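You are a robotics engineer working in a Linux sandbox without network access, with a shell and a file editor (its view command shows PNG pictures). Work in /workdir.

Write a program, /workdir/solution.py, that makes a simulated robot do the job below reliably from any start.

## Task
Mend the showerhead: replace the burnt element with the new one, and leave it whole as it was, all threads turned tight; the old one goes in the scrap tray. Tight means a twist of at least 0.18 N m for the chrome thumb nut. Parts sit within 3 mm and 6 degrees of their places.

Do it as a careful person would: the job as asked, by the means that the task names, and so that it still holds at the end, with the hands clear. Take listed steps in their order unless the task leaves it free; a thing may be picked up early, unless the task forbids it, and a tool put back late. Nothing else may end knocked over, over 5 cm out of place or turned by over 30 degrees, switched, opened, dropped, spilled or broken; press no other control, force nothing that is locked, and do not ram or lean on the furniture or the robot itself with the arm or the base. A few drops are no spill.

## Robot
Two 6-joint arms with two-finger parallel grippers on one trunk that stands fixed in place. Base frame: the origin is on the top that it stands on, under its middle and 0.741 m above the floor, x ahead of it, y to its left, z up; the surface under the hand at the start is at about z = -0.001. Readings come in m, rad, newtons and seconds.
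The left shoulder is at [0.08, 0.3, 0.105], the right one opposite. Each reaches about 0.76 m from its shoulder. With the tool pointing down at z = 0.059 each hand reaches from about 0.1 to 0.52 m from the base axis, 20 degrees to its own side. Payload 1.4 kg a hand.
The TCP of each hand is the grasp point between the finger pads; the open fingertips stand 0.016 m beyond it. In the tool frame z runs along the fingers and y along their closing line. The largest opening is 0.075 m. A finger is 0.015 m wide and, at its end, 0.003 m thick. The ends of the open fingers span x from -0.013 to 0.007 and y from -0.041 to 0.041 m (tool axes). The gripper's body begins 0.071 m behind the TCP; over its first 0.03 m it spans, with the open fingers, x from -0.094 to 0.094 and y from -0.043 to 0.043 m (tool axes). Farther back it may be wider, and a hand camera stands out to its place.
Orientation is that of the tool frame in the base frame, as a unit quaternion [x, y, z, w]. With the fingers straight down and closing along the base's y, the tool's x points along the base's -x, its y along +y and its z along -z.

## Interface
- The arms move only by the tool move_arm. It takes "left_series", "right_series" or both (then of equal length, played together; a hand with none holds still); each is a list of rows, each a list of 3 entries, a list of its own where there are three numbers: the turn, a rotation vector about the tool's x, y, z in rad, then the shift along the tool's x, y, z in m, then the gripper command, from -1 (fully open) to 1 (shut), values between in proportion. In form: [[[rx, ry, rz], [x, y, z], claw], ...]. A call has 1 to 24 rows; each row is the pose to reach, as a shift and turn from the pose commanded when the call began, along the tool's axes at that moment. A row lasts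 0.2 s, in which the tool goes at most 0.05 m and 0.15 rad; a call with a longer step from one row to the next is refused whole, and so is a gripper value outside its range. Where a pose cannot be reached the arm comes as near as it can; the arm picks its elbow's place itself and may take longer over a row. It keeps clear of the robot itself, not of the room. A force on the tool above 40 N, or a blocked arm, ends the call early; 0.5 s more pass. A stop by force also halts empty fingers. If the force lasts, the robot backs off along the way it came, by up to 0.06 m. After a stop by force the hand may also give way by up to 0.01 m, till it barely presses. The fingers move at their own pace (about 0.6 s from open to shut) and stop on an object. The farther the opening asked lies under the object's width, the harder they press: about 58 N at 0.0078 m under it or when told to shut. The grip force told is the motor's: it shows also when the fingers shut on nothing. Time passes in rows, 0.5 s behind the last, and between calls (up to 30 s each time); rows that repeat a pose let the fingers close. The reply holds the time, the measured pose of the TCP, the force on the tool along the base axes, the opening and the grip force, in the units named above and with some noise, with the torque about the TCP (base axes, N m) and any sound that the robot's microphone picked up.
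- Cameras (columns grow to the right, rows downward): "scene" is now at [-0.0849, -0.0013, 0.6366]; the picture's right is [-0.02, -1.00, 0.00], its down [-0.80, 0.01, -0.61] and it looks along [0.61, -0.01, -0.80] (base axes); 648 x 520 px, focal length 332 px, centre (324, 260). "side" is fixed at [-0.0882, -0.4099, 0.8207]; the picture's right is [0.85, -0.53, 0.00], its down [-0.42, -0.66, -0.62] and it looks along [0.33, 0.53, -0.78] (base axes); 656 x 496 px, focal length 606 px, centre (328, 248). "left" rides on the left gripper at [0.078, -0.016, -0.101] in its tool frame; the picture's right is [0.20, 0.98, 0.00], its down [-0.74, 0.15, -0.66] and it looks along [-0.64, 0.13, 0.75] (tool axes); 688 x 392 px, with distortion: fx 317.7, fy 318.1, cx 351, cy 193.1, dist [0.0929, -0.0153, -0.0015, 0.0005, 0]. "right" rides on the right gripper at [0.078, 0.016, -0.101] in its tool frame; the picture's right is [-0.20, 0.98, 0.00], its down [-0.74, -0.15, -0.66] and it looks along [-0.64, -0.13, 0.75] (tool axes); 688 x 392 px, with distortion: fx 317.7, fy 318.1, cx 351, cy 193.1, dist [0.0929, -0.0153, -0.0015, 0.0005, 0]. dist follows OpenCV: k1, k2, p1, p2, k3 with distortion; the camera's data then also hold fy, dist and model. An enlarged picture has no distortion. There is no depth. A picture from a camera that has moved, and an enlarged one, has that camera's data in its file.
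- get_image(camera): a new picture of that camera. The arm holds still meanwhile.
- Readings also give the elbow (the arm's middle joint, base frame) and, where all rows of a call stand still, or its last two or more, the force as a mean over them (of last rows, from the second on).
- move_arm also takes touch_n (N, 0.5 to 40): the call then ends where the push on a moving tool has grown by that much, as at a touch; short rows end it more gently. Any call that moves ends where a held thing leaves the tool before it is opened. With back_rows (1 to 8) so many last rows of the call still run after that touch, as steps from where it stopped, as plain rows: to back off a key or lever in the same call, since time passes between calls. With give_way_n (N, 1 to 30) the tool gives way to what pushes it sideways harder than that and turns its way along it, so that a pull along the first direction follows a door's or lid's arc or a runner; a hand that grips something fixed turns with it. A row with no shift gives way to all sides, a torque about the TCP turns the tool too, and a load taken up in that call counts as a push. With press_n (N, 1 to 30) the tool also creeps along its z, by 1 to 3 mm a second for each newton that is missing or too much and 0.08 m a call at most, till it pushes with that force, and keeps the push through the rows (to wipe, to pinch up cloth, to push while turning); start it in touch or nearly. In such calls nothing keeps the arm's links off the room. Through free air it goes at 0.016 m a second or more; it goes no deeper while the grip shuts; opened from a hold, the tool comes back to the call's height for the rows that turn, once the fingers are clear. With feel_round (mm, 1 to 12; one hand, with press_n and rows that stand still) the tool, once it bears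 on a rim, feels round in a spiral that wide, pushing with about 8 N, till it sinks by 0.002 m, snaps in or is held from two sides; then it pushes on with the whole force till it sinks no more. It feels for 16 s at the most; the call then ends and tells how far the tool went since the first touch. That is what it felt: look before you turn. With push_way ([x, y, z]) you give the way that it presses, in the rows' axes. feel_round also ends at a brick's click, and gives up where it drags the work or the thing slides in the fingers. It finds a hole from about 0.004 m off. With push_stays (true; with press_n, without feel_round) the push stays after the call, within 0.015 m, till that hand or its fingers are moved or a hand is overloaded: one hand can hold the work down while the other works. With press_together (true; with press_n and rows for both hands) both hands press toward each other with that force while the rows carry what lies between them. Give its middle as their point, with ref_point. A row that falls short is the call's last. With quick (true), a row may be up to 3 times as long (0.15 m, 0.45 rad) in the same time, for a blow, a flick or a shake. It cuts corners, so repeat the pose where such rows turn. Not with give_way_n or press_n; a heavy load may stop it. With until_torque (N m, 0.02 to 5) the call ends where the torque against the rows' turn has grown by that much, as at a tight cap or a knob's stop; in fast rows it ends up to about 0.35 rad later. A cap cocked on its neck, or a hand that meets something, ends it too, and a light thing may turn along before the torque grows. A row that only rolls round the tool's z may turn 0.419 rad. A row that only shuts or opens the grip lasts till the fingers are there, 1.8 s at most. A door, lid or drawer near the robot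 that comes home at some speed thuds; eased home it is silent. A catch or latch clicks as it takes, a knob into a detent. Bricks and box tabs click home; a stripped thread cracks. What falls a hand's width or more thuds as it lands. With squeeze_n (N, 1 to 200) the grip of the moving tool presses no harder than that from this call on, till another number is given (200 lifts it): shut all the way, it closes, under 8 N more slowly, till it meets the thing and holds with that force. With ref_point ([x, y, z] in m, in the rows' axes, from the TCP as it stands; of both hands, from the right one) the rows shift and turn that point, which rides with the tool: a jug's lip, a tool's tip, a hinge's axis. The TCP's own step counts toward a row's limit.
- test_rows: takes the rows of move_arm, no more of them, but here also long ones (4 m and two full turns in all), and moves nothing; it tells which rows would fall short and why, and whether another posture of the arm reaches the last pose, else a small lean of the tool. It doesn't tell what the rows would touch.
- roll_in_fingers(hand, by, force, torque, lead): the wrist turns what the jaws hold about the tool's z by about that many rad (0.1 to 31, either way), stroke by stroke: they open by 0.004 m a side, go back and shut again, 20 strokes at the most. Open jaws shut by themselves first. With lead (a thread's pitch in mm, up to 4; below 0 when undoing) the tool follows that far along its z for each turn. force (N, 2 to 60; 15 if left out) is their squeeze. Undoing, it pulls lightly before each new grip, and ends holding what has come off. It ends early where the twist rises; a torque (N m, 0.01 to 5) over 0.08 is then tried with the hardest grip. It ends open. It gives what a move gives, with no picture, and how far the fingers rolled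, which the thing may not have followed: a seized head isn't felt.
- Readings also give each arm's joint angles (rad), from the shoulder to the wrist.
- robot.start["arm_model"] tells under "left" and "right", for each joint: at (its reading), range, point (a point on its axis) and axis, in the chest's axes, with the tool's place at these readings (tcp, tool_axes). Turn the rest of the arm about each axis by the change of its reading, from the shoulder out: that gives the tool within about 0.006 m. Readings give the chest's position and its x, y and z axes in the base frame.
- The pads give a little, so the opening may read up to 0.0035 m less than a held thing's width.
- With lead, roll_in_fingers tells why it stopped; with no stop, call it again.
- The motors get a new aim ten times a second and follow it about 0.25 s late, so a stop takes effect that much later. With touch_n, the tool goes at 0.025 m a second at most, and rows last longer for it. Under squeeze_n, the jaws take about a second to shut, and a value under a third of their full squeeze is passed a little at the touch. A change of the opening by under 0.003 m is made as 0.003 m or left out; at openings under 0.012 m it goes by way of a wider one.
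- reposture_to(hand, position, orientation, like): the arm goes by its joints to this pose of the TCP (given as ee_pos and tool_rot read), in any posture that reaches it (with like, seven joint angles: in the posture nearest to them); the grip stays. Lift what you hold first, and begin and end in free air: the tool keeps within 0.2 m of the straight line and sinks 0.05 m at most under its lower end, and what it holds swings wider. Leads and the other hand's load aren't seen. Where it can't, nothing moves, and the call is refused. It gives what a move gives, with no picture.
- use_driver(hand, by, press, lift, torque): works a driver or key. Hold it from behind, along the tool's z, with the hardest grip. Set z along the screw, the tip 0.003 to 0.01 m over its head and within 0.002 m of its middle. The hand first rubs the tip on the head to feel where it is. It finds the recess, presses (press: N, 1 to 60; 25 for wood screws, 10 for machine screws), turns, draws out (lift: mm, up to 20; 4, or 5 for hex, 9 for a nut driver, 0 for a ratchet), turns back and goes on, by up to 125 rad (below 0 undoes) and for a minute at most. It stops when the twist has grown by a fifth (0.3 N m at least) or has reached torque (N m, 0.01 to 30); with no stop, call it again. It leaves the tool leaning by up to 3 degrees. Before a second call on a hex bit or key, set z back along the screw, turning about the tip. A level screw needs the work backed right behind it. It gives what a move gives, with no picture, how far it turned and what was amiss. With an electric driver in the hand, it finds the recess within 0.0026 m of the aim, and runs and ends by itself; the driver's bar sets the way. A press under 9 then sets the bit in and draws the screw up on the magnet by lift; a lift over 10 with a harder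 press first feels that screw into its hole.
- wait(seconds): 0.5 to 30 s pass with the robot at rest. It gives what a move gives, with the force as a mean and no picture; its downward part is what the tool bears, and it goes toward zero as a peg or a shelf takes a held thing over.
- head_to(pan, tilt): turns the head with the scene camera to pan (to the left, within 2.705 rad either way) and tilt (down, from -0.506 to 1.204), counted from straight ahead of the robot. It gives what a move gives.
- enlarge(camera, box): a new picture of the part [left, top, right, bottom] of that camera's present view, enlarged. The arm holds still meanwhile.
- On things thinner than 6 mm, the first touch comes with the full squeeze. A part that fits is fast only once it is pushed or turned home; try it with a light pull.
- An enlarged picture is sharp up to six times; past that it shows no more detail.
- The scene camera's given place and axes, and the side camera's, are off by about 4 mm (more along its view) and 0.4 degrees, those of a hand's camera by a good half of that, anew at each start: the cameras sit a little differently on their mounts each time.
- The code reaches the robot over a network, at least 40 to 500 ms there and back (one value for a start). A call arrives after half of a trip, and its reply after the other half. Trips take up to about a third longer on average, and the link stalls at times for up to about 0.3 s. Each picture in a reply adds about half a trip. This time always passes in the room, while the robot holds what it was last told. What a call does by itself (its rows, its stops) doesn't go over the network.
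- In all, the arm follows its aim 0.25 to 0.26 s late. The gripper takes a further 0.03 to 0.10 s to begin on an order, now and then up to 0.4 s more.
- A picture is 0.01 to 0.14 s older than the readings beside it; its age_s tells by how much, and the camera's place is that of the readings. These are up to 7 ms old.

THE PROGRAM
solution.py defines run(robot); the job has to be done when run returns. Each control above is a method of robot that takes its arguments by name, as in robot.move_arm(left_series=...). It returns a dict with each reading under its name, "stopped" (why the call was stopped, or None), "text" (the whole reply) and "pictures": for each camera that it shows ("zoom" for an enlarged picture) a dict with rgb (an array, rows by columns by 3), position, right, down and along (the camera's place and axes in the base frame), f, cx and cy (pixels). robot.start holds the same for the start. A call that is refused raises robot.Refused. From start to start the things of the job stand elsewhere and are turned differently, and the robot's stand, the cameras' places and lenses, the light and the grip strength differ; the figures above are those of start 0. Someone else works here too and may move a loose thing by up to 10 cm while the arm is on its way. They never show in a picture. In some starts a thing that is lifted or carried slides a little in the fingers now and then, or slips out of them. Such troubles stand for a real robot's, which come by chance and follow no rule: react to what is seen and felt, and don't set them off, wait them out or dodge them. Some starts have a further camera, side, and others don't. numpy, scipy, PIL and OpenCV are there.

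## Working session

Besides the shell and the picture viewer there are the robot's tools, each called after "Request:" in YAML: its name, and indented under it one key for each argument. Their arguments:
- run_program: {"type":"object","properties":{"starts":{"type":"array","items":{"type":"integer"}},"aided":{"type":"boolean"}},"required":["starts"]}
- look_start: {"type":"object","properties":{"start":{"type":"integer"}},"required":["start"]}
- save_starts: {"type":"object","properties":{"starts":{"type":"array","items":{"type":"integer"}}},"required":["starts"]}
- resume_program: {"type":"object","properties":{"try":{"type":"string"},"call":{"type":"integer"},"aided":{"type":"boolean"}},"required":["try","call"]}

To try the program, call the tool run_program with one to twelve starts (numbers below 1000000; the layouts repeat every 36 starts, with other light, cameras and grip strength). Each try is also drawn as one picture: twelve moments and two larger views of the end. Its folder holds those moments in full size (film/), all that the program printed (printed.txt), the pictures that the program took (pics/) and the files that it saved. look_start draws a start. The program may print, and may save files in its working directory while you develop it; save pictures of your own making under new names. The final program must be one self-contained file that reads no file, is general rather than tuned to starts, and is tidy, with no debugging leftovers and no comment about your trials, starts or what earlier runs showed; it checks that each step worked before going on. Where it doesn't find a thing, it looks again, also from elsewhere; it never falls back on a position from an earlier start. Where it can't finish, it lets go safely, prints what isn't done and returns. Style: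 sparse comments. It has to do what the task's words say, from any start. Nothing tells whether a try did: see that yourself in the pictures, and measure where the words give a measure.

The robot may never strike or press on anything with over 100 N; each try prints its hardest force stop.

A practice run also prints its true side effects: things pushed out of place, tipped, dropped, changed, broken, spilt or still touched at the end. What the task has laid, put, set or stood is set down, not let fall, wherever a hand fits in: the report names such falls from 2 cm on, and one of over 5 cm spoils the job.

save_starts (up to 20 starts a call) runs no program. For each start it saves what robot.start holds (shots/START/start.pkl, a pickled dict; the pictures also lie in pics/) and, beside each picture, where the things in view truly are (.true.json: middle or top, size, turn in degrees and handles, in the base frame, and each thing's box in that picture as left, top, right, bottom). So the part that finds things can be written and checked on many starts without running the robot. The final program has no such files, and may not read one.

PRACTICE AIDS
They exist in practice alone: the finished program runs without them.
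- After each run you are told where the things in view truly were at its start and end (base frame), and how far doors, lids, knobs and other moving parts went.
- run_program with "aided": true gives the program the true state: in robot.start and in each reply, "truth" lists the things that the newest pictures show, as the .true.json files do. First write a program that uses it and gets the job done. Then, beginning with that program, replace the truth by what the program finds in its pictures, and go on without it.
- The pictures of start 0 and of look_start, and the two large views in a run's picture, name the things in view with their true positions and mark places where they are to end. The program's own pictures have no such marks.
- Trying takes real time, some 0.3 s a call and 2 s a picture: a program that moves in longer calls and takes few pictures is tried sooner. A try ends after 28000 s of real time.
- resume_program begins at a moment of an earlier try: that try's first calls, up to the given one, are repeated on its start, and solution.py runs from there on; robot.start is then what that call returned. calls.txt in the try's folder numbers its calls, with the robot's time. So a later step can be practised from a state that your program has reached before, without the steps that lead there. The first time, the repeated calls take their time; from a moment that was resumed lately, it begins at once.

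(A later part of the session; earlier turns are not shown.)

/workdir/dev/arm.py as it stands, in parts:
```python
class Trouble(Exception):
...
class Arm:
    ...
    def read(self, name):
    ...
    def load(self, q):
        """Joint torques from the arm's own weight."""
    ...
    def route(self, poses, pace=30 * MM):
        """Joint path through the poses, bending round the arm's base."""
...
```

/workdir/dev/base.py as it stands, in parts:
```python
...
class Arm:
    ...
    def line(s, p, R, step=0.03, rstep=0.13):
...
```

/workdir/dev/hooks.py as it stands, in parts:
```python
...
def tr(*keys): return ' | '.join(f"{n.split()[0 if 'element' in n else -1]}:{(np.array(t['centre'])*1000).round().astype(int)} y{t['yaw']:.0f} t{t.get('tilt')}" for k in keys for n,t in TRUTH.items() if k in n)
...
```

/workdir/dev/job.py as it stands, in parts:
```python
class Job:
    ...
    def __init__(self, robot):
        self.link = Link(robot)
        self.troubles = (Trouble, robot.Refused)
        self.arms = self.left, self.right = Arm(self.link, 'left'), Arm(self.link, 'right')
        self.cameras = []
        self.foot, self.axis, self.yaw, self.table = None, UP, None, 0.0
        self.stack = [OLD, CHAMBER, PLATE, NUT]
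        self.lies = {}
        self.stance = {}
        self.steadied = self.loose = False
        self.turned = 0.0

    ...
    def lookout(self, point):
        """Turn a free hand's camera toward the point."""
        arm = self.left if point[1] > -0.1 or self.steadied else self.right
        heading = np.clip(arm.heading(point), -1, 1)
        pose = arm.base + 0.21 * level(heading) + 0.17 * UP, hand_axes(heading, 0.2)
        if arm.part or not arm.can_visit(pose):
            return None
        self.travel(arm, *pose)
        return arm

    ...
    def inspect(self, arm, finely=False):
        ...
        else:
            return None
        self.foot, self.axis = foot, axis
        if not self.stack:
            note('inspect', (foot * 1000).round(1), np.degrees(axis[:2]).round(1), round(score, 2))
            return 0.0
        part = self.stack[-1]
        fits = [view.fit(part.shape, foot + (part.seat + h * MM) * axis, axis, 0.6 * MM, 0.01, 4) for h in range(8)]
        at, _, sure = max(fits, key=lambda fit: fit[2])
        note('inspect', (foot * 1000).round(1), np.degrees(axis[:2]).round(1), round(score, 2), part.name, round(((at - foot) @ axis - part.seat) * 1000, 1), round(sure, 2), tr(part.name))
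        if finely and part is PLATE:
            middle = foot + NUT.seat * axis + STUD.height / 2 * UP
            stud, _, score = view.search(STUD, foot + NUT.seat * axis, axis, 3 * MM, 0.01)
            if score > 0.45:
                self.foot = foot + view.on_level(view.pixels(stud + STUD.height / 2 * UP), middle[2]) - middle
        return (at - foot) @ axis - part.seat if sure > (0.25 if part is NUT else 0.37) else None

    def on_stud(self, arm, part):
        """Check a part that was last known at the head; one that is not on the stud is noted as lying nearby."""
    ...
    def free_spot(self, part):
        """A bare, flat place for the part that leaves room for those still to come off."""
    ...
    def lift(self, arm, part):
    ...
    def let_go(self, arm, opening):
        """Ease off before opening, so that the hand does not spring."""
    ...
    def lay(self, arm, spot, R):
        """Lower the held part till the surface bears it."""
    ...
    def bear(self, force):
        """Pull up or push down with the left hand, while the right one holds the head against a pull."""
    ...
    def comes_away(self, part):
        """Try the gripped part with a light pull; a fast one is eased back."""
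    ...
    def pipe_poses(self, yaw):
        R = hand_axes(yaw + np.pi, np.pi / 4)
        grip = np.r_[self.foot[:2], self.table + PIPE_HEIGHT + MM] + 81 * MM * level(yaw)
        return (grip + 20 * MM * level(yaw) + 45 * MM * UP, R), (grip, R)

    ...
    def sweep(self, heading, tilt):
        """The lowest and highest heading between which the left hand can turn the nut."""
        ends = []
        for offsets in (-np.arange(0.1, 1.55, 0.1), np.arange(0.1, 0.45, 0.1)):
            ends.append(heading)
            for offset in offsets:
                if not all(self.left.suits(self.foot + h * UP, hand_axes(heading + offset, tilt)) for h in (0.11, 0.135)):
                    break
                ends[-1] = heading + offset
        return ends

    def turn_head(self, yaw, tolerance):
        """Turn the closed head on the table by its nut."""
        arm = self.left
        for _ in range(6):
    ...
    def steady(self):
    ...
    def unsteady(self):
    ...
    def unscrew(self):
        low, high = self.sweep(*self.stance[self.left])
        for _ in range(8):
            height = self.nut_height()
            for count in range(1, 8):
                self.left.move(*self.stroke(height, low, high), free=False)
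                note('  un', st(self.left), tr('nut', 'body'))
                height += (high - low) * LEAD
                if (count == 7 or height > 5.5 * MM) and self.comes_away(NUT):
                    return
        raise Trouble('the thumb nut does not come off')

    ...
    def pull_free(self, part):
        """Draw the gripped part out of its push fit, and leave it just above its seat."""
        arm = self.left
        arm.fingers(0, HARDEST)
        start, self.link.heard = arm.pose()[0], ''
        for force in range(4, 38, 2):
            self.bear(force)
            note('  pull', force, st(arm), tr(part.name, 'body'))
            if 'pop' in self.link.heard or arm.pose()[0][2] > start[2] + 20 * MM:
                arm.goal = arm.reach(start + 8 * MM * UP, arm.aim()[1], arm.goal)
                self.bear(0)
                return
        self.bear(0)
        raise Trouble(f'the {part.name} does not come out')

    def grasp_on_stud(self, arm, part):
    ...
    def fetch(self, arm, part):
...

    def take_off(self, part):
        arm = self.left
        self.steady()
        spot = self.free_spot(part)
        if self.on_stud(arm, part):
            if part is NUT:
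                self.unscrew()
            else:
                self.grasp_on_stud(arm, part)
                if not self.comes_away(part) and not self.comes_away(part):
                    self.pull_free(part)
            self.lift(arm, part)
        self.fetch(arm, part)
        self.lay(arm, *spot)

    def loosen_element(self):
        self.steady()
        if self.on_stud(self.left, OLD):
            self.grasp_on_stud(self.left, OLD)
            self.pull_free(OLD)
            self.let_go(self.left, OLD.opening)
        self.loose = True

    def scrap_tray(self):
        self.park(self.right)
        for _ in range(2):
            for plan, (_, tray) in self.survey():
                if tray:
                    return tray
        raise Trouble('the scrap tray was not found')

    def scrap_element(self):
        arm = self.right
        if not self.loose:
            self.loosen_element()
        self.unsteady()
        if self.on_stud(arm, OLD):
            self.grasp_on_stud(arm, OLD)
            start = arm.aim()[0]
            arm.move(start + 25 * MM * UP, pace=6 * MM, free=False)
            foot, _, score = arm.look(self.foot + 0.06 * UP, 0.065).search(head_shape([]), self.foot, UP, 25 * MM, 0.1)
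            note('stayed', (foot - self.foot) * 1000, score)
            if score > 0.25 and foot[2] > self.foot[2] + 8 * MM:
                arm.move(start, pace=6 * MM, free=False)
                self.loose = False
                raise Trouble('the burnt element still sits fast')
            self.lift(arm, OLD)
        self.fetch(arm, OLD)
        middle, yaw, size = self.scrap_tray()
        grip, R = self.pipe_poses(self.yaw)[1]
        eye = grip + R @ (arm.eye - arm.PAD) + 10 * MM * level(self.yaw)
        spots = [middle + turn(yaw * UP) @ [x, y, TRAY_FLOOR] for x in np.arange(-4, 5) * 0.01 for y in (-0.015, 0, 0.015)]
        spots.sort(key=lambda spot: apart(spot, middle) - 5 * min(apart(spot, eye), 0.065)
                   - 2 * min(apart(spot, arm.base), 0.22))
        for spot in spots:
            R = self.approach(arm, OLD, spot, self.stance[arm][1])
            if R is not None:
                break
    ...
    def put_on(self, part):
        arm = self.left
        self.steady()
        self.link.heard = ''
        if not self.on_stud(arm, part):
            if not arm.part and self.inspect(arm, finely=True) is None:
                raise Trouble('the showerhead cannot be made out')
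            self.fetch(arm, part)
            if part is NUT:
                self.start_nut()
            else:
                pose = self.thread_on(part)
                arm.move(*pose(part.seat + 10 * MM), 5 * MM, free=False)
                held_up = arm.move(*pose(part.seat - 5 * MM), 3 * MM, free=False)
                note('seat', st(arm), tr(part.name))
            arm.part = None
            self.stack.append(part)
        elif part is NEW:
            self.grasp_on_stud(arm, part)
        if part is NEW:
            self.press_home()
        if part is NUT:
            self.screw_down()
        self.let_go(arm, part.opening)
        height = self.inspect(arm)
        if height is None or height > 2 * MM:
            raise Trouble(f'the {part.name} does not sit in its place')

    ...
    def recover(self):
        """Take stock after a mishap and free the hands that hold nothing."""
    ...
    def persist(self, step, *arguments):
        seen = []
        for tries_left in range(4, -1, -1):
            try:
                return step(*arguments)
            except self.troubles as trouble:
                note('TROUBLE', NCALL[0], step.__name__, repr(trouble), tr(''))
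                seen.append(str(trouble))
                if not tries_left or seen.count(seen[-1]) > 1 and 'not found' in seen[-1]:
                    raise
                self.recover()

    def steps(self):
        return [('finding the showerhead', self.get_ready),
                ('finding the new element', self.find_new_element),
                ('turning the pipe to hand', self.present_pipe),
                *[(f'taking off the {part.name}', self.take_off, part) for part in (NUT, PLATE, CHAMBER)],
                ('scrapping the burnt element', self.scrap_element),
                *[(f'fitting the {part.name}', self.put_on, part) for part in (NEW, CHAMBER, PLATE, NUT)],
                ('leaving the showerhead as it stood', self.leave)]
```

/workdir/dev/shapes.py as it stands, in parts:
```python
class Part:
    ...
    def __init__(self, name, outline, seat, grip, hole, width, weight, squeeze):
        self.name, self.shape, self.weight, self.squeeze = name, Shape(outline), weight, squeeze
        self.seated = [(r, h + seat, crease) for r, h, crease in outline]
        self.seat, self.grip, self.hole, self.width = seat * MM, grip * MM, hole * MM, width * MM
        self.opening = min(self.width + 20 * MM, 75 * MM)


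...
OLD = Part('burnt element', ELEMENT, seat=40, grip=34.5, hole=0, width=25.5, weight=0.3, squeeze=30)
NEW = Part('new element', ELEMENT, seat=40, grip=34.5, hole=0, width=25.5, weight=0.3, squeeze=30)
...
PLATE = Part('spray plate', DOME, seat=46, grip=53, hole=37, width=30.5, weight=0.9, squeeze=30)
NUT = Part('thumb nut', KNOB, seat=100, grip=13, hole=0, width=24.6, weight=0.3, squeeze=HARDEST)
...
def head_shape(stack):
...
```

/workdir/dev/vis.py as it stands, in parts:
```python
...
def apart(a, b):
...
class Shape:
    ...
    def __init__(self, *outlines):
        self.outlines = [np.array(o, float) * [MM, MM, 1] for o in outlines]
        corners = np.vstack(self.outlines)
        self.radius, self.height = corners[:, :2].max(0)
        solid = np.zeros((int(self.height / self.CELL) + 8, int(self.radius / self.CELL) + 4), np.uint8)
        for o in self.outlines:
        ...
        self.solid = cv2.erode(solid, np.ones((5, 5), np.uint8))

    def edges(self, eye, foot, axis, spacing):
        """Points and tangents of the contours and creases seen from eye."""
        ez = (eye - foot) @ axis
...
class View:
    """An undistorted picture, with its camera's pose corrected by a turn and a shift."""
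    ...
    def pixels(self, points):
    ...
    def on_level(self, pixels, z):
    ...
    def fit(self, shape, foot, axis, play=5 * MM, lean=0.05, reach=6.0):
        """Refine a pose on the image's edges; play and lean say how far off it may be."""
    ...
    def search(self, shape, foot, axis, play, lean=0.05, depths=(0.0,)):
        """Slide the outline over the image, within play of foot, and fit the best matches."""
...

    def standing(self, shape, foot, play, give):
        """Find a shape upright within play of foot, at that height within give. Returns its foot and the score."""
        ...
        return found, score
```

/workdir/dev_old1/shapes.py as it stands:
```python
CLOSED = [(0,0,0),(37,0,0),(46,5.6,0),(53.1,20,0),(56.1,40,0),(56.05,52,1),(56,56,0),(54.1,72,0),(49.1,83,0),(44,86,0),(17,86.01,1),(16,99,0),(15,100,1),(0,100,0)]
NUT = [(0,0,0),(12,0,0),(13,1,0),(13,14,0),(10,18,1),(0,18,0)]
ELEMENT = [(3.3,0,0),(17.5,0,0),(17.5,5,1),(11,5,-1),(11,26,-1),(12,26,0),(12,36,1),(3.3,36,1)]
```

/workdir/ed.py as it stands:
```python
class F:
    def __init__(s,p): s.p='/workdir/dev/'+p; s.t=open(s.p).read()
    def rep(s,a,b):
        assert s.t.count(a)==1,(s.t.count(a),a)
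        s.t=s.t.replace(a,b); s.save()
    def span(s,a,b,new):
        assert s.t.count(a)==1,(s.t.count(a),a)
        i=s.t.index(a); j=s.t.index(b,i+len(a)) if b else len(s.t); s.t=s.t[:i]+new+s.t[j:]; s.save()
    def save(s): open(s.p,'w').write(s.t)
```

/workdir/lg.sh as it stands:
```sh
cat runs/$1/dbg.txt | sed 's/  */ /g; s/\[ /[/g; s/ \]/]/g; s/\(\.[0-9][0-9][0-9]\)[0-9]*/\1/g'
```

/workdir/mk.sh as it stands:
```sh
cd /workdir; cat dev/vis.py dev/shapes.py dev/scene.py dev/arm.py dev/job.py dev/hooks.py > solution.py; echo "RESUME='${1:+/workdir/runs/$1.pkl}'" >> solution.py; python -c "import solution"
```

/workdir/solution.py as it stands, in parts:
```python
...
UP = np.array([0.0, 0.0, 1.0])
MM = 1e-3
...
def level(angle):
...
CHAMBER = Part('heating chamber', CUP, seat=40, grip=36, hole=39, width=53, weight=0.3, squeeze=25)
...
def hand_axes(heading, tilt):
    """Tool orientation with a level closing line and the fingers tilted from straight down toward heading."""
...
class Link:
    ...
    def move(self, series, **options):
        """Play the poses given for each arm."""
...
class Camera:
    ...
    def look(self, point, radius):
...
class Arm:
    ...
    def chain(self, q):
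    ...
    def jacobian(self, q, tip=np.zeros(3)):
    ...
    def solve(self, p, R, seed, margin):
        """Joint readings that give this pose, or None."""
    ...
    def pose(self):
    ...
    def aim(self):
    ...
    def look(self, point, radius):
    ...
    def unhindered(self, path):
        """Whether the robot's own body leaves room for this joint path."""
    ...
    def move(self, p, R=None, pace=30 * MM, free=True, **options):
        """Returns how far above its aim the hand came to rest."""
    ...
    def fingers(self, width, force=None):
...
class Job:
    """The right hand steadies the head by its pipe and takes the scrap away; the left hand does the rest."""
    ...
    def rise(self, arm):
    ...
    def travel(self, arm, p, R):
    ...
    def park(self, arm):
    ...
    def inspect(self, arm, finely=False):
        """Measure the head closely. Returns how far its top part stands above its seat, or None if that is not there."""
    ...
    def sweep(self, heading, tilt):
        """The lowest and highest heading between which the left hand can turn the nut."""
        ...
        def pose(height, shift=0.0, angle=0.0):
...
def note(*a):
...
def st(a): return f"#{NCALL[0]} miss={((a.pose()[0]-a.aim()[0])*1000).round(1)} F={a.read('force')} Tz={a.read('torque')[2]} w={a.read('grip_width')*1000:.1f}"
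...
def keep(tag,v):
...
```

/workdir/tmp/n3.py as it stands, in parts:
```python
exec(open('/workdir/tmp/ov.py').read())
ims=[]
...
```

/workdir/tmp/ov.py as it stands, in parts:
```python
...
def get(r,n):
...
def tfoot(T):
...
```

View /workdir/runs/034_start17/film.png

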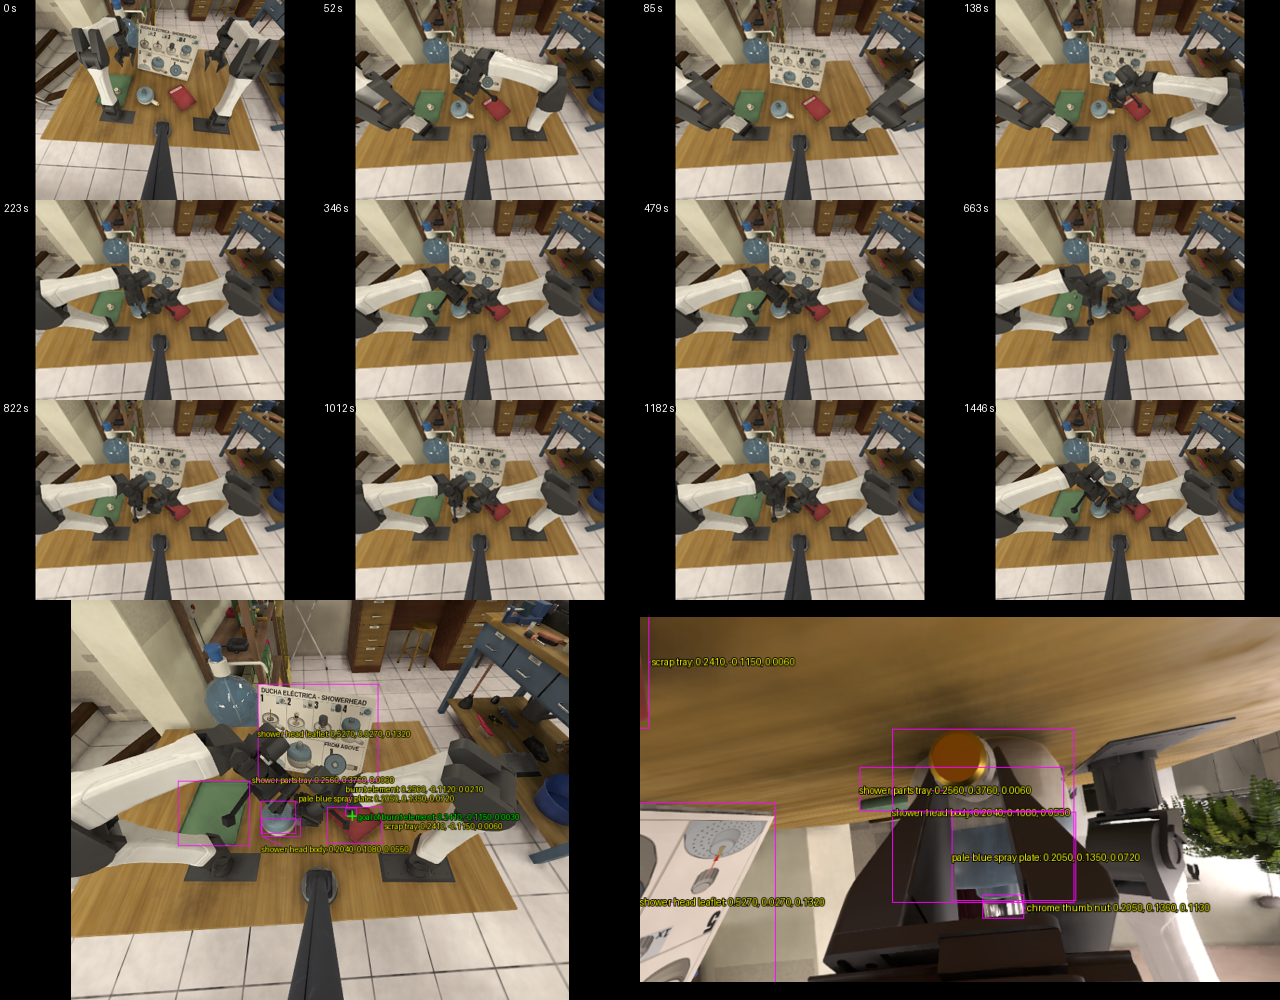

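```bash
cd /workdir
cat > dev/x1.py <<'E'

def probe(self):
    arm=self.left; self.park(arm); self.inspect(arm); R=hand_axes(*self.stance[arm]); g=self.foot+.076*UP
    arm.fingers(CHAMBER.opening)
    for h in (30,20,14,8,4,0):
        arm.move(g+h*MM*UP,R,6*MM,free=False); note(h,st(arm),'R',st(self.right))
    for c in self.cameras: keep(c.name,c.look(g+.05*UP,.13))
    keep('l',arm.look(g,1)); keep('r',self.right.look(g,1))
    self.rise(arm)
    def clear(h,rel,tilt,b):
        def ok(d):
            q=arm.solve(self.foot+h*UP+d*level(self.yaw),hand_axes(self.yaw+np.radians(rel),tilt),arm.zero,0)
            if q is None: return None
            return arm.unhindered([q+b*arm.jacobian(q)[2]/arm.STIFFNESS])
        lo,hi=-.04,.088
        for _ in range(5):
            r=ok((lo+hi)/2)
            if r is None: return 'ik'
            lo,hi=((lo+hi)/2,hi) if r else (lo,(lo+hi)/2)
        return round(lo*1000)
    for a in self.arms: note(a.side,'read-true',((a.chain(a.goal)[0]+a.chain(a.goal)[1]@[-.05,0,-.09]-a.aim()[0]-a.aim()[1]@[-.05,0,-.097])*1000).round())
    for h,b in((.075,0),(.075,-24),(.113,0)):
        for tilt in (.35,.6): note(h,b,tilt,[clear(h,rel,tilt,b) for rel in (-20,10,35,60,75,90)])
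Job.steps=lambda self:[0]*5+[('probe',lambda:probe(self))]
E
./mk.sh 034_start15/c5 && cat dev/x1.py >> solution.py
```

```text
(no output)
```

Request:
resume_program:
  try: "034_start15"
  call: 347
  aided: true

```text
start 15: the program ran to its end; ended at 586 s after 191 calls; force stops 0; side effects: sh body is still touched; picture: runs/035_start15/film.png
truly, at the start (base frame, m): shower head body middle [0.282, -0.104, 0.052], turned -78.0 degrees; pale blue spray plate middle [0.276, -0.077, 0.07], turned -78.0 degrees; new element middle [0.274, 0.163, 0.019], turned 116.0 degrees; chrome thumb nut middle [0.276, -0.077, 0.106], turned -78.0 degrees; scrap tray inside top [0.343, -0.356, 0.001], turned -112.0 degrees; scrap tray middle [0.343, -0.356, 0.003], turned -112.0 degrees; shower parts tray middle [0.273, 0.173, 0.003], turned -91.0 degrees; shower head leaflet middle [0.597, -0.117, 0.13], turned -78.0 degrees
truly, at the end (base frame, m): shower head body middle [0.274, -0.106, 0.052], turned -91.0 degrees; grey heating chamber middle [0.275, -0.078, 0.058], turned -91.0 degrees; pale blue spray plate middle [0.357, 0.362, 0.024], turned -97.0 degrees; new element middle [0.274, 0.163, 0.019], turned 116.0 degrees; chrome thumb nut middle [0.35, 0.13, 0.01], turned -73.0 degrees; scrap tray inside top [0.343, -0.356, 0.001], turned -112.0 degrees; scrap tray middle [0.343, -0.356, 0.003], turned -112.0 degrees; shower parts tray middle [0.273, 0.173, 0.003], turned -91.0 degrees; shower head leaflet middle [0.597, -0.117, 0.13], turned -78.0 degrees
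```

```bash
cd /workdir; ./lg.sh 035_start15 | cut -c1-170 | head -18; python showviews.py runs/035_start15 2 1 "range(1,len(V))"
```

```text
== 5 probe 347 542.5
inspect [281.3 -71.9 -0.7] [0.1 -0.2] 0.77 heating chamber 0.1 0.66 chamber:[275 -78 58] y-91 t0
30 #357 miss=[0.9 -0.2 2.6] F=[0.4 -2.6 1.2] Tz=-0.01 w=73.3 R #357 miss=[0.3 0.1 0.1] F=[-0.5 -0.6 0.2] Tz=0.07 w=25.1
20 #358 miss=[1. 0.2 -0.6] F=[-0.9 1.4 -1.6] Tz=0.0 w=73.3 R #358 miss=[0.3 0.1 0.1] F=[0. 0.1 0.6] Tz=0.01 w=25.1
14 #359 miss=[0.7 1. 1.5] F=[-0.5 0.7 1.6] Tz=-0.07 w=72.9 R #359 miss=[0.3 0.1 0.1] F=[0.3 -1.2 0.2] Tz=0.05 w=25.1
8 #360 miss=[0.6 1.6 5.7] F=[1. -0.7 4.6] Tz=-0.11 w=72.9 R #360 miss=[0.3 0.1 0.1] F=[0.6 -2.7 0.3] Tz=0.11 w=25.1
4 #361 miss=[0.5 1.7 8.3] F=[1. -0.6 5.3] Tz=-0.13 w=72.9 R #361 miss=[0.3 0.1 0.1] F=[0.1 -3. 0.] Tz=0.1 w=25.1
0 #362 miss=[1.2 1.7 11.6] F=[-0.2 2.8 5.] Tz=-0.19 w=72.6 R #362 miss=[0.3 -0. 0.1] F=[0. -2.8 -0.2] Tz=0.2 w=25.1
left read-true [-2. -2. 2.]
right read-true [-3. -11. -1.]
0.075 0 0.35 [68, 72, 56, 56, 48, 40]
0.075 0 0.6 [84, 84, 84, 68, 60, 44]
0.075 -24 0.35 [32, 28, 20, 8, 0, -8]
0.075 -24 0.6 [68, 56, 44, 24, 8, -12]
0.113 0 0.35 ['ik', 68, 52, 64, 'ik', 'ik']
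0.113 0 0.6 [84, 84, 68, 64, 72, 52]
== DONE 538 body:[274 -106 52] y-91 t0 | plate:[357 362 24] y-97 t0 | new:[274 163 19] y116 t0 | nut:[350 130 10] y-73 t0 | tray:[343 -356 3] y-112 t0 | tray:[273 173 3] 
```

View /workdir/tmp/a.png

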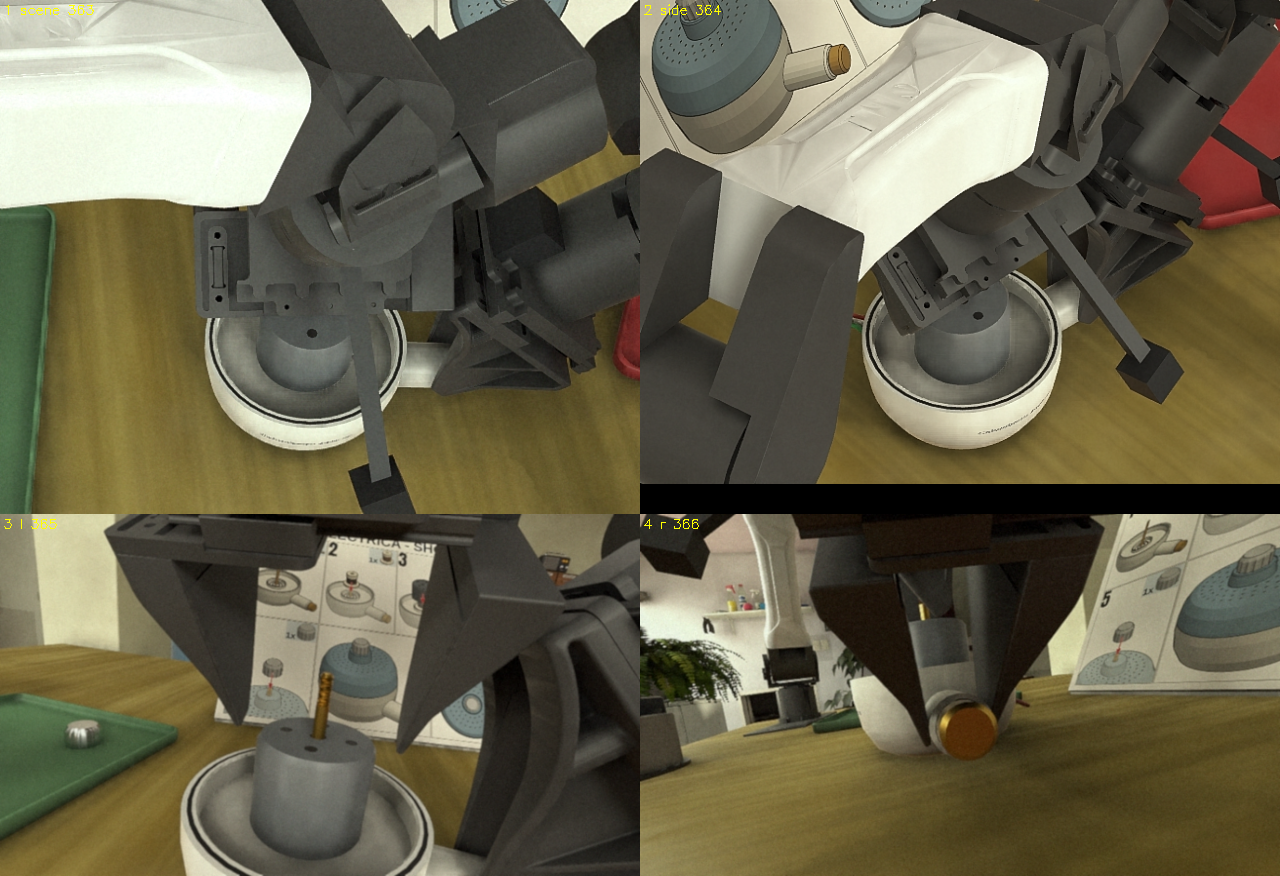

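```bash
cd /workdir
cat > dev/x1.py <<'E'

def probe(self):
    L,Rr=self.arms; p=np.array([.3,.1,.2])
    self.travel(Rr,np.array([.3,-.2,.2]),hand_axes(np.pi/2,.85))
    for h,w in ((-np.pi/2,.075),(0,.075),(-np.pi/2,.03)):
        L.fingers(w); self.travel(L,p,hand_axes(h,.45 if h else .6))
        v=keep('g',Rr.look(L.pose()[0]+.1*UP,.16)); VIEWS[-1][2]['pose']=L.pose()
    v=keep('g',L.look(Rr.pose()[0]+.1*UP,.16)); VIEWS[-1][2]['pose']=Rr.pose()
Job.steps=lambda self:[0]*2+[('probe',lambda:probe(self))]
E
./mk.sh 029_start2/c2 && cat dev/x1.py >> solution.py
```

```text
(no output)
```

Request:
resume_program:
  try: "029_start2"
  call: 69
  aided: true

```text
start 2: the program ran to its end; ended at 102 s after 17 calls; force stops 0; side effects: none; picture: runs/036_start2/film.png
truly, at the start (base frame, m): shower head body middle [0.286, -0.009, 0.053], turned -176.0 degrees; pale blue spray plate middle [0.314, -0.007, 0.071], turned -176.0 degrees; new element middle [0.266, 0.202, 0.02], turned -54.0 degrees; chrome thumb nut middle [0.314, -0.007, 0.107], turned -176.0 degrees; scrap tray inside top [0.251, -0.176, 0.002], turned -109.0 degrees; shower parts tray middle [0.331, 0.185, 0.004], turned -98.0 degrees; scrap tray middle [0.251, -0.176, 0.004], turned -109.0 degrees; shower head leaflet middle [0.558, -0.019, 0.13], turned -95.0 degrees
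truly, at the end (base frame, m): shower head body middle [0.286, -0.009, 0.053], turned -176.0 degrees; pale blue spray plate middle [0.314, -0.007, 0.071], turned -176.0 degrees; new element middle [0.266, 0.202, 0.02], turned -54.0 degrees; chrome thumb nut middle [0.314, -0.007, 0.107], turned -176.0 degrees; scrap tray inside top [0.251, -0.176, 0.002], turned -109.0 degrees; scrap tray middle [0.251, -0.176, 0.004], turned -109.0 degrees; shower parts tray middle [0.331, 0.185, 0.004], turned -98.0 degrees; shower head leaflet middle [0.558, -0.019, 0.13], turned -95.0 degrees
```

```bash
cd /workdir && ./lg.sh 036_start2 | cut -c1-170 | head -8; python showviews.py runs/036_start2 2 1.1 "range(len(V))"
```

```text
== 2 probe 69 74.9
== DONE 86 body:[286 -9 53] y-176 t0 | plate:[314 -7 71] y-176 t0 | new:[266 202 20] y-54 t0 | nut:[314 -7 107] y-176 t0 | tray:[331 185 4] y-98 t0 | tray:[251 -176 4] y-
```

View /workdir/tmp/a.png

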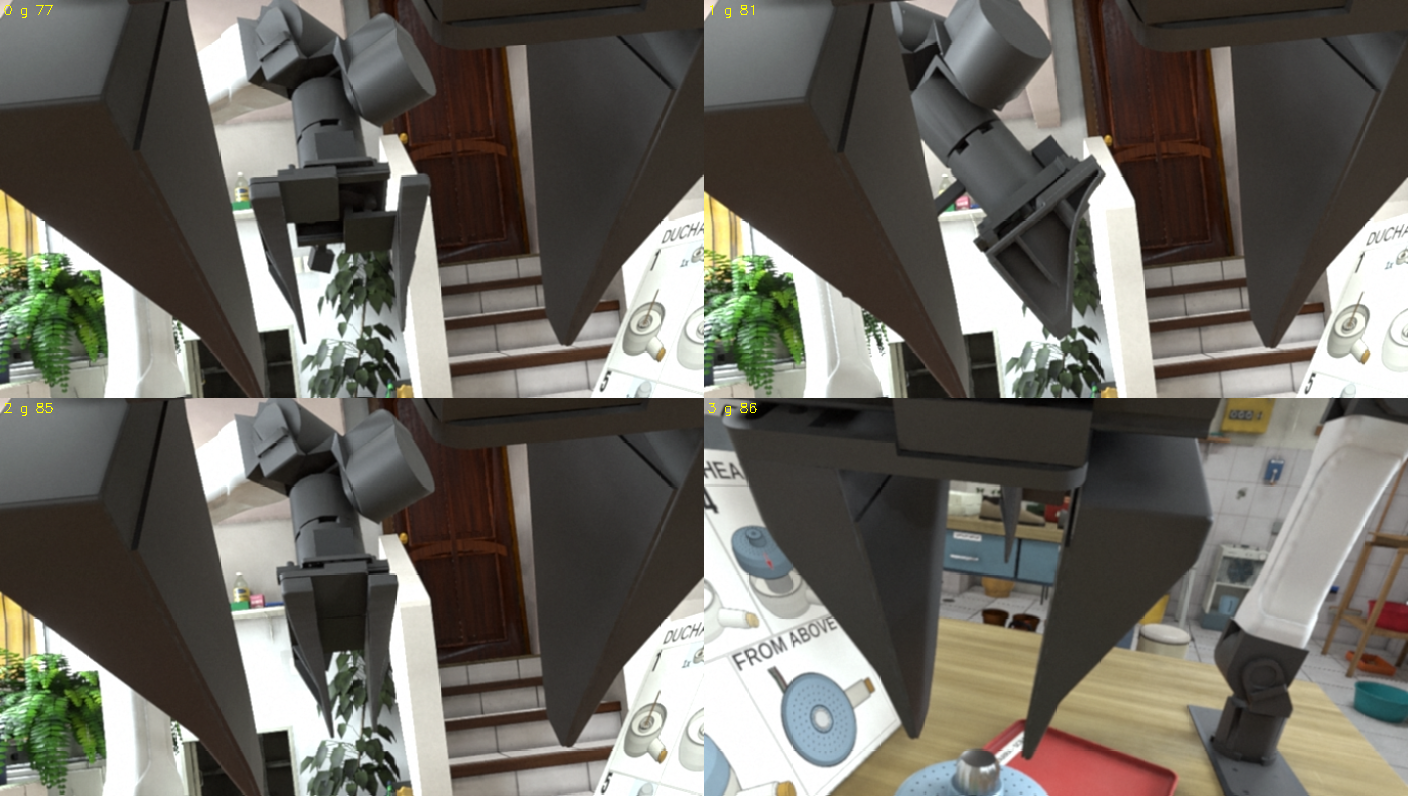

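```bash
cd /workdir && cat > tmp/g1.py <<'E'
exec(open('/workdir/tmp/ov.py').read())
V=pickle.load(open('runs/036_start2/views.pkl','rb')); ims=[]
for i,ax,c,(a0,a1) in ((1,1,-45,(-130,50)),(1,1,0,(-150,30)),(0,0,-88,(-85,85)),(0,0,0,(-85,85))):
    v=View(V[i][1]); p,R=V[i][2]['pose']; z,a=np.mgrid[-260:20:.5,a0:a1:.5]
    P=np.dstack([a,0*a+c,z] if ax else [0*a+c,a,z])*MM
    im=cv2.remap(v.rgb[...,::-1].copy(),v.pixels(p+P@R.T).astype(np.float32),None,cv2.INTER_CUBIC); im=(255*(im/255)**.6).astype(np.uint8)
    for k in range(-260,100,20):
        cv2.line(im,(0,(k+260)*2),(999,(k+260)*2),(0,160,255),1); cv2.putText(im,str(k),(0,(k+260)*2),0,.35,(0,0,255))
        cv2.line(im,((k-a0)*2,0),((k-a0)*2,999),(0,160,255),1); cv2.putText(im,str(k),((k-a0)*2,555),0,.35,(255,0,0))
    ims.append(im)
cv2.imwrite('tmp/a.png',np.hstack(ims))
E
python tmp/g1.py
```

```text
(no output)
```

View /workdir/tmp/a.png

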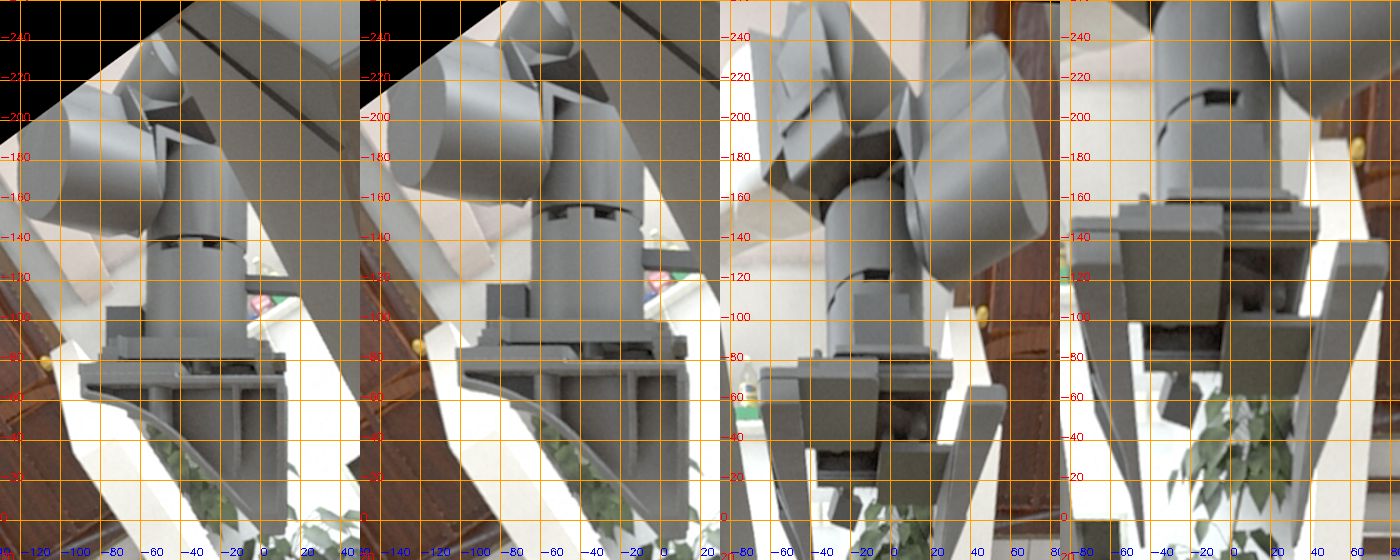

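```bash
cd /workdir
cp -r dev dev_old3; python - <<'E'
from ed import F
f=F('job.py')
f.span("""        at, _, sure = max(fits, key=lambda fit: fit[2])""","""        if finely and part is PLATE:""","""        at, _, sure = max(fits, key=lambda fit: fit[2])
        middle = part.shape.height / 2
        height = np.linalg.lstsq(np.c_[axis, at + middle * axis - view.eye], view.eye - foot, rcond=None)[0][0] - middle - part.seat
        note('inspect', (foot * 1000).round(1), np.degrees(axis[:2]).round(1), round(score, 2), part.name, round(height * 1000, 1), round(sure, 2), tr(part.name))
""")
f.rep("return (at - foot) @ axis - part.seat if sure >","return height if sure >")
f.rep("+ 81 * MM * level(yaw)","+ 85 * MM * level(yaw)")
f.rep("""                ends[-1] = heading + offset
        return ends
""","""                ends[-1] = heading + offset
            while self.steadied and abs(ends[-1] - heading) > 0.25 and not self.left.unhindered(self.left.route(
                    [(self.foot + 0.11 * UP + 10 * MM * level(self.yaw), hand_axes(h, tilt)) for h in (heading, ends[-1])])):
                ends[-1] -= 0.15 * np.sign(offset)
        return ends
""")
f.span("""    def take_off(self, part):""","""    def loosen_element(self):""","""    def lift_off(self, arm, part):
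        \"\"\"Lift a part off the stud, unless the body comes up with it.\"\"\"
        self.grasp_on_stud(arm, part)
        start = arm.aim()[0]
        arm.move(start + 25 * MM * UP, pace=6 * MM, free=False)
        foot, _, score = arm.look(self.foot + 0.06 * UP, 0.065).search(head_shape([]), self.foot, UP, 25 * MM, 0.1)
        note('stayed', (foot - self.foot) * 1000, score)
        if score > 0.3 and foot[2] > self.foot[2] + 8 * MM:
            arm.move(start, pace=6 * MM, free=False)
            self.fast.add(part)
            raise Trouble(f'the {part.name} sits fast')
        self.lift(arm, part)

    def take_up(self, arm, part):
        \"\"\"Get a part of the head into the hand.\"\"\"
        if part in self.fast:
            self.steady()
            if self.on_stud(self.left, part):
                self.unscrew() if part is NUT else self.pull_free(part)
            self.fast.remove(part)
        if not arm.part:
            self.unsteady()
            if self.on_stud(arm, part):
                self.lift_off(arm, part)
        self.fetch(arm, part)

    def take_off(self, part):
        spot = self.free_spot(part)
        self.take_up(self.left, part)
        self.lay(self.left, *spot)

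""")
f.span("    def loosen_element(self):","    def scrap_tray(self):","")
f.span("""        if not self.loose:
            self.loosen_element()""","""        middle, yaw, size = self.scrap_tray()
        grip""","""        self.take_up(arm, OLD)
""")
f.rep("self.steadied = self.loose = False","self.fast = {NUT, OLD}\n        self.steadied = False")
f.rep("""        \"\"\"Draw the gripped part out of its push fit, and leave it just above its seat.\"\"\"
        arm = self.left
""","""        \"\"\"Draw the part out of its push fit, and leave it loose on its seat.\"\"\"
        arm = self.left
        self.grasp_on_stud(arm, part)
""")
f.rep("""                self.bear(0)
                return
""","""                self.bear(0)
                return self.let_go(arm, part.opening)
""")
f.rep("""and self.comes_away(NUT):
                    return
        raise Trouble('the thumb nut does not come off')""","""and self.comes_away(NUT):
                    return self.lift(self.left, NUT)
        raise Trouble('the thumb nut does not come off')""")
f.rep("""        arm = self.left
        self.steady()
        self.link.heard = ''""","""        arm = self.left
        if part is NUT:
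            self.steady()
        self.link.heard = ''""")
f.rep("if height is None or height > 2 * MM:\n            raise Trouble(f'the {part.name} does not sit","if height is None or height > 2.7 * MM:\n            raise Trouble(f'the {part.name} does not sit")
f.span("""        seen = []
        for tries_left""","""    def steps(self):""","""        seen = []
        for tries_left in range(5, -1, -1):
            try:
                if seen:
                    self.recover()
                return step(*arguments)
            except self.troubles as trouble:
                note('TROUBLE', NCALL[0], step.__name__, repr(trouble), tr(''))
                seen.append(str(trouble))
                if not tries_left or seen.count(seen[-1]) > 1 and 'not found' in seen[-1]:
                    raise

""")
F('shapes.py').rep("self.opening = min(self.width + 20 * MM, 75 * MM)","self.opening = self.width + 18 * MM")
E
./mk.sh; cat > tmp/n4.py <<'E'
exec(open('/workdir/tmp/ov.py').read())
from multiprocessing import Pool
def one(r):
  out=[]
  for tag,p,T in pickle.load(open(r+'/views.pkl','rb')):
    if 'inspect' not in tag: continue
    foot=tfoot(T); on={q:t for q in (OLD,NEW,CHAMBER,PLATE,NUT) for n,t in T.items() if q.name in n and apart(np.array(t['centre']),foot)<.005}
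    if NEW in on: on.pop(OLD,0)
    if not on: continue
    stack=list(on); part=stack[-1]
    v=View(p); f,ax,sc=v.search(head_shape(stack),foot,UP,.025,.03,np.arange(-12,13,4)*MM)
    at,_,s=max((v.fit(part.shape,f+(part.seat+h*MM)*ax,ax,.6*MM,.01,4) for h in range(8)),key=lambda x:x[2]); m=part.shape.height/2
    h=np.linalg.lstsq(np.c_[ax,at+m*ax-v.eye],v.eye-f,rcond=None)[0][0]-m-part.seat
    th=on[part]['centre'][2]-foot[2]-m-part.seat
    out.append((part.name,h*1000,(h-th)*1000,s,sc))
  return out
R=sum(Pool().map(one,sorted(glob.glob('runs/034*'))),[])
for n in {r[0] for r in R}: print(n,*np.percentile([r[1:] for r in R if r[0]==n],[0,5,50,95,100],axis=0).T)
E
nproc; OMP_NUM_THREADS=1 python tmp/n4.py
```

```text
2
spray plate [-0.03 -0.03 -0.    0.05  0.11] [-0.03 -0.02  0.03  1.04  1.11] [0.65 0.66 0.71 0.76 0.78] [0.57 0.62 0.7  0.76 0.77]
thumb nut [-0.2  -0.14  0.76  5.85  6.23] [-0.64 -0.39  0.1   1.09  1.46] [0.41 0.45 0.56 0.64 0.68] [0.53 0.55 0.65 0.74 0.77]
heating chamber [-0.76 -0.7  -0.1   0.3   0.5 ] [-0.71 -0.43  0.19  1.03  1.26] [0.58 0.63 0.68 0.74 0.75] [0.65 0.67 0.75 0.8  0.84]
burnt element [-0.12  0.06  0.57  1.82  1.83] [-1.56 -0.59  0.39  1.32  1.64] [0.14 0.19 0.54 0.63 0.64] [0.41 0.48 0.74 0.78 0.8 ]
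new element [-0.56 -0.49  0.15  0.77  1.72] [-0.56 -0.49  0.17  1.28  1.31] [0.45 0.46 0.55 0.61 0.63] [0.71 0.72 0.75 0.8  0.82]
```

```bash
cd /workdir && cp -r dev dev_old4 && python - <<'E'
from ed import F
f=F('vis.py')
f.rep("""        corners = np.vstack(self.outlines)
        self.radius, self.height = corners[:, :2].max(0)
""","""        self.corners = np.vstack(self.outlines)[:, :2]
        self.radius, self.height = self.corners.max(0)
""")
f.rep("""    def edges(self, eye, foot, axis, spacing):
        \"\"\"Points and""","""    def gap(self, offsets):
        \"\"\"How near points, given from the foot, come to the upright shape or to the space beneath it.\"\"\"
        return (np.c_[apart(offsets, 0), offsets[:, 2]][:, None] - self.corners).max(2).min()

    def depth(self, height, axis):
        \"\"\"How far the leaning shape reaches below the point at this height on its axis.\"\"\"
        return ((self.corners - [0, height]) @ [np.hypot(*axis[:2]), -axis[2]]).max()

    def edges(self, eye, foot, axis, spacing):
        \"\"\"Points and""")
f.span("    def standing(self",None,'''    def resting(self, shape, spot, axis, play, give, lean):
        """Find a shape that rests within play of spot, at that height within give."""
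        half = shape.height / 2
        middle = spot + shape.depth(half, axis) * UP
        foot, found, _ = self.search(shape, middle - half * axis, axis, play, lean, np.arange(-2, 3) * play / 4)
        middle = self.on_level(self.pixels(foot + half * found), middle[2])
        return self.search(shape, middle - half * axis, axis, give, 1.5 * lean, (-give, 0, give))

    def standing(self, shape, spot, play, give):
        return self.resting(shape, spot, UP, play, give, 0.01)[::2]

    def fallen(self, shape, spot, play, give):
        """Find a shape that may stand, stand on its head or lie on its side."""
        attitudes = [(UP, 0.02), (-UP, 0.02)] + [(level(angle), 0.1) for angle in np.radians(np.arange(0, 360, 30))]
        return max((self.resting(shape, spot, axis, play, give, lean) for axis, lean in attitudes), key=lambda r: r[2])

    def tumbled(self, shape, middle, play):
        """Find a shape in any attitude."""
        axes = [np.sqrt(1 - z * z) * level(2.4 * i) + z * UP for i, z in enumerate(np.linspace(0.99, -0.99, 70))]
        return max((self.search(shape, middle - shape.height / 2 * axis, axis, play, 0.2, np.arange(-3, 4) * play / 4)
                    for axis in axes), key=lambda r: r[2])
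''')
E
./mk.sh; cat > tmp/n5.py <<'E'
exec(open('/workdir/tmp/ov.py').read())
import time
ims=[]
for n in (347,423):
    tag,p,T=get('034_start13',n); v=View(p); t=time.time(); f,a,s=v.tumbled(CHAMBER.shape,np.array([.288,.111,.07]),.045)
    print((f+.021*a)*1000,np.degrees(np.arccos(a[2])),s,time.time()-t,T['grey heating chamber'])
for r in (1,4,6,10,14,17):
  for tag,p,T in pickle.load(open(f'runs/034_start{r}/views.pkl','rb')):
    if 'find' not in tag: continue
    v=View(p); q,c=min(((q,np.array(t['centre'])) for q in (NEW,CHAMBER,PLATE,NUT) for n,t in T.items() if q.name in n),key=lambda x:np.linalg.norm(np.cross(x[1]-v.eye,v.axes[2])))
    if v.eye[2]-c[2]<.13 or q is not NUT and r>1: continue
    spot=c-q.shape.height/2*UP; t=time.time()
    print(r,q.name,np.array([v.resting(q.shape,spot,a,.03,.005,l)[2] for a,l in [(UP,.02),(-UP,.02)]+[(level(x),.1) for x in np.radians(np.arange(0,360,30))]]),round(time.time()-t))
E
python tmp/n5.py
```

```text
[286.88 104.65  76.85] 37.60886651522507 0.6802766671228043 5.871036767959595 {'name': 'grey heating chamber', 'centre': [0.297, 0.11, 0.076], 'size': [0.054, 0.054, 0.042], 'yaw': -105.0, 'tilt': 38, 'foot_top_z': [0.042, 0.11]}
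[287.37 105.22  76.91] 37.66364549769849 0.6863667587511311 5.868582010269165 {'name': 'grey heating chamber', 'centre': [0.297, 0.11, 0.076], 'size': [0.054, 0.054, 0.042], 'yaw': -105.0, 'tilt': 38, 'foot_top_z': [0.042, 0.11]}
1 thumb nut [0.19 0.26 0.24 0.35 0.39 0.24 0.22 0.23 0.22 0.41 0.32 0.22 0.31 0.23] 1
1 heating chamber [0.68 0.56 0.4  0.22 0.27 0.33 0.16 0.26 0.23 0.15 0.33 0.34 0.18 0.4 ] 2
1 spray plate [0.84 0.47 0.35 0.31 0.39 0.42 0.21 0.1  0.15 0.24 0.17 0.13 0.3  0.43] 3
1 thumb nut [0.54 0.31 0.3  0.25 0.22 0.21 0.22 0.22 0.22 0.22 0.28 0.31 0.32 0.31] 2
4 thumb nut [0.62 0.41 0.3  0.31 0.27 0.26 0.33 0.22 0.19 0.3  0.31 0.3  0.37 0.35] 2
6 thumb nut [0.35 0.17 0.19 0.24 0.39 0.28 0.26 0.19 0.19 0.19 0.41 0.28 0.26 0.21] 1
6 thumb nut [0.55 0.33 0.33 0.29 0.24 0.17 0.17 0.2  0.23 0.19 0.19 0.24 0.31 0.28] 2
10 thumb nut [0.55 0.34 0.35 0.32 0.28 0.24 0.21 0.2  0.22 0.23 0.18 0.19 0.27 0.3 ] 2
14 thumb nut [0.57 0.39 0.38 0.35 0.31 0.28 0.22 0.23 0.27 0.24 0.23 0.28 0.26 0.32] 2
17 thumb nut [0.51 0.29 0.27 0.28 0.24 0.21 0.17 0.17 0.23 0.21 0.17 0.19 0.22 0.26] 2
```

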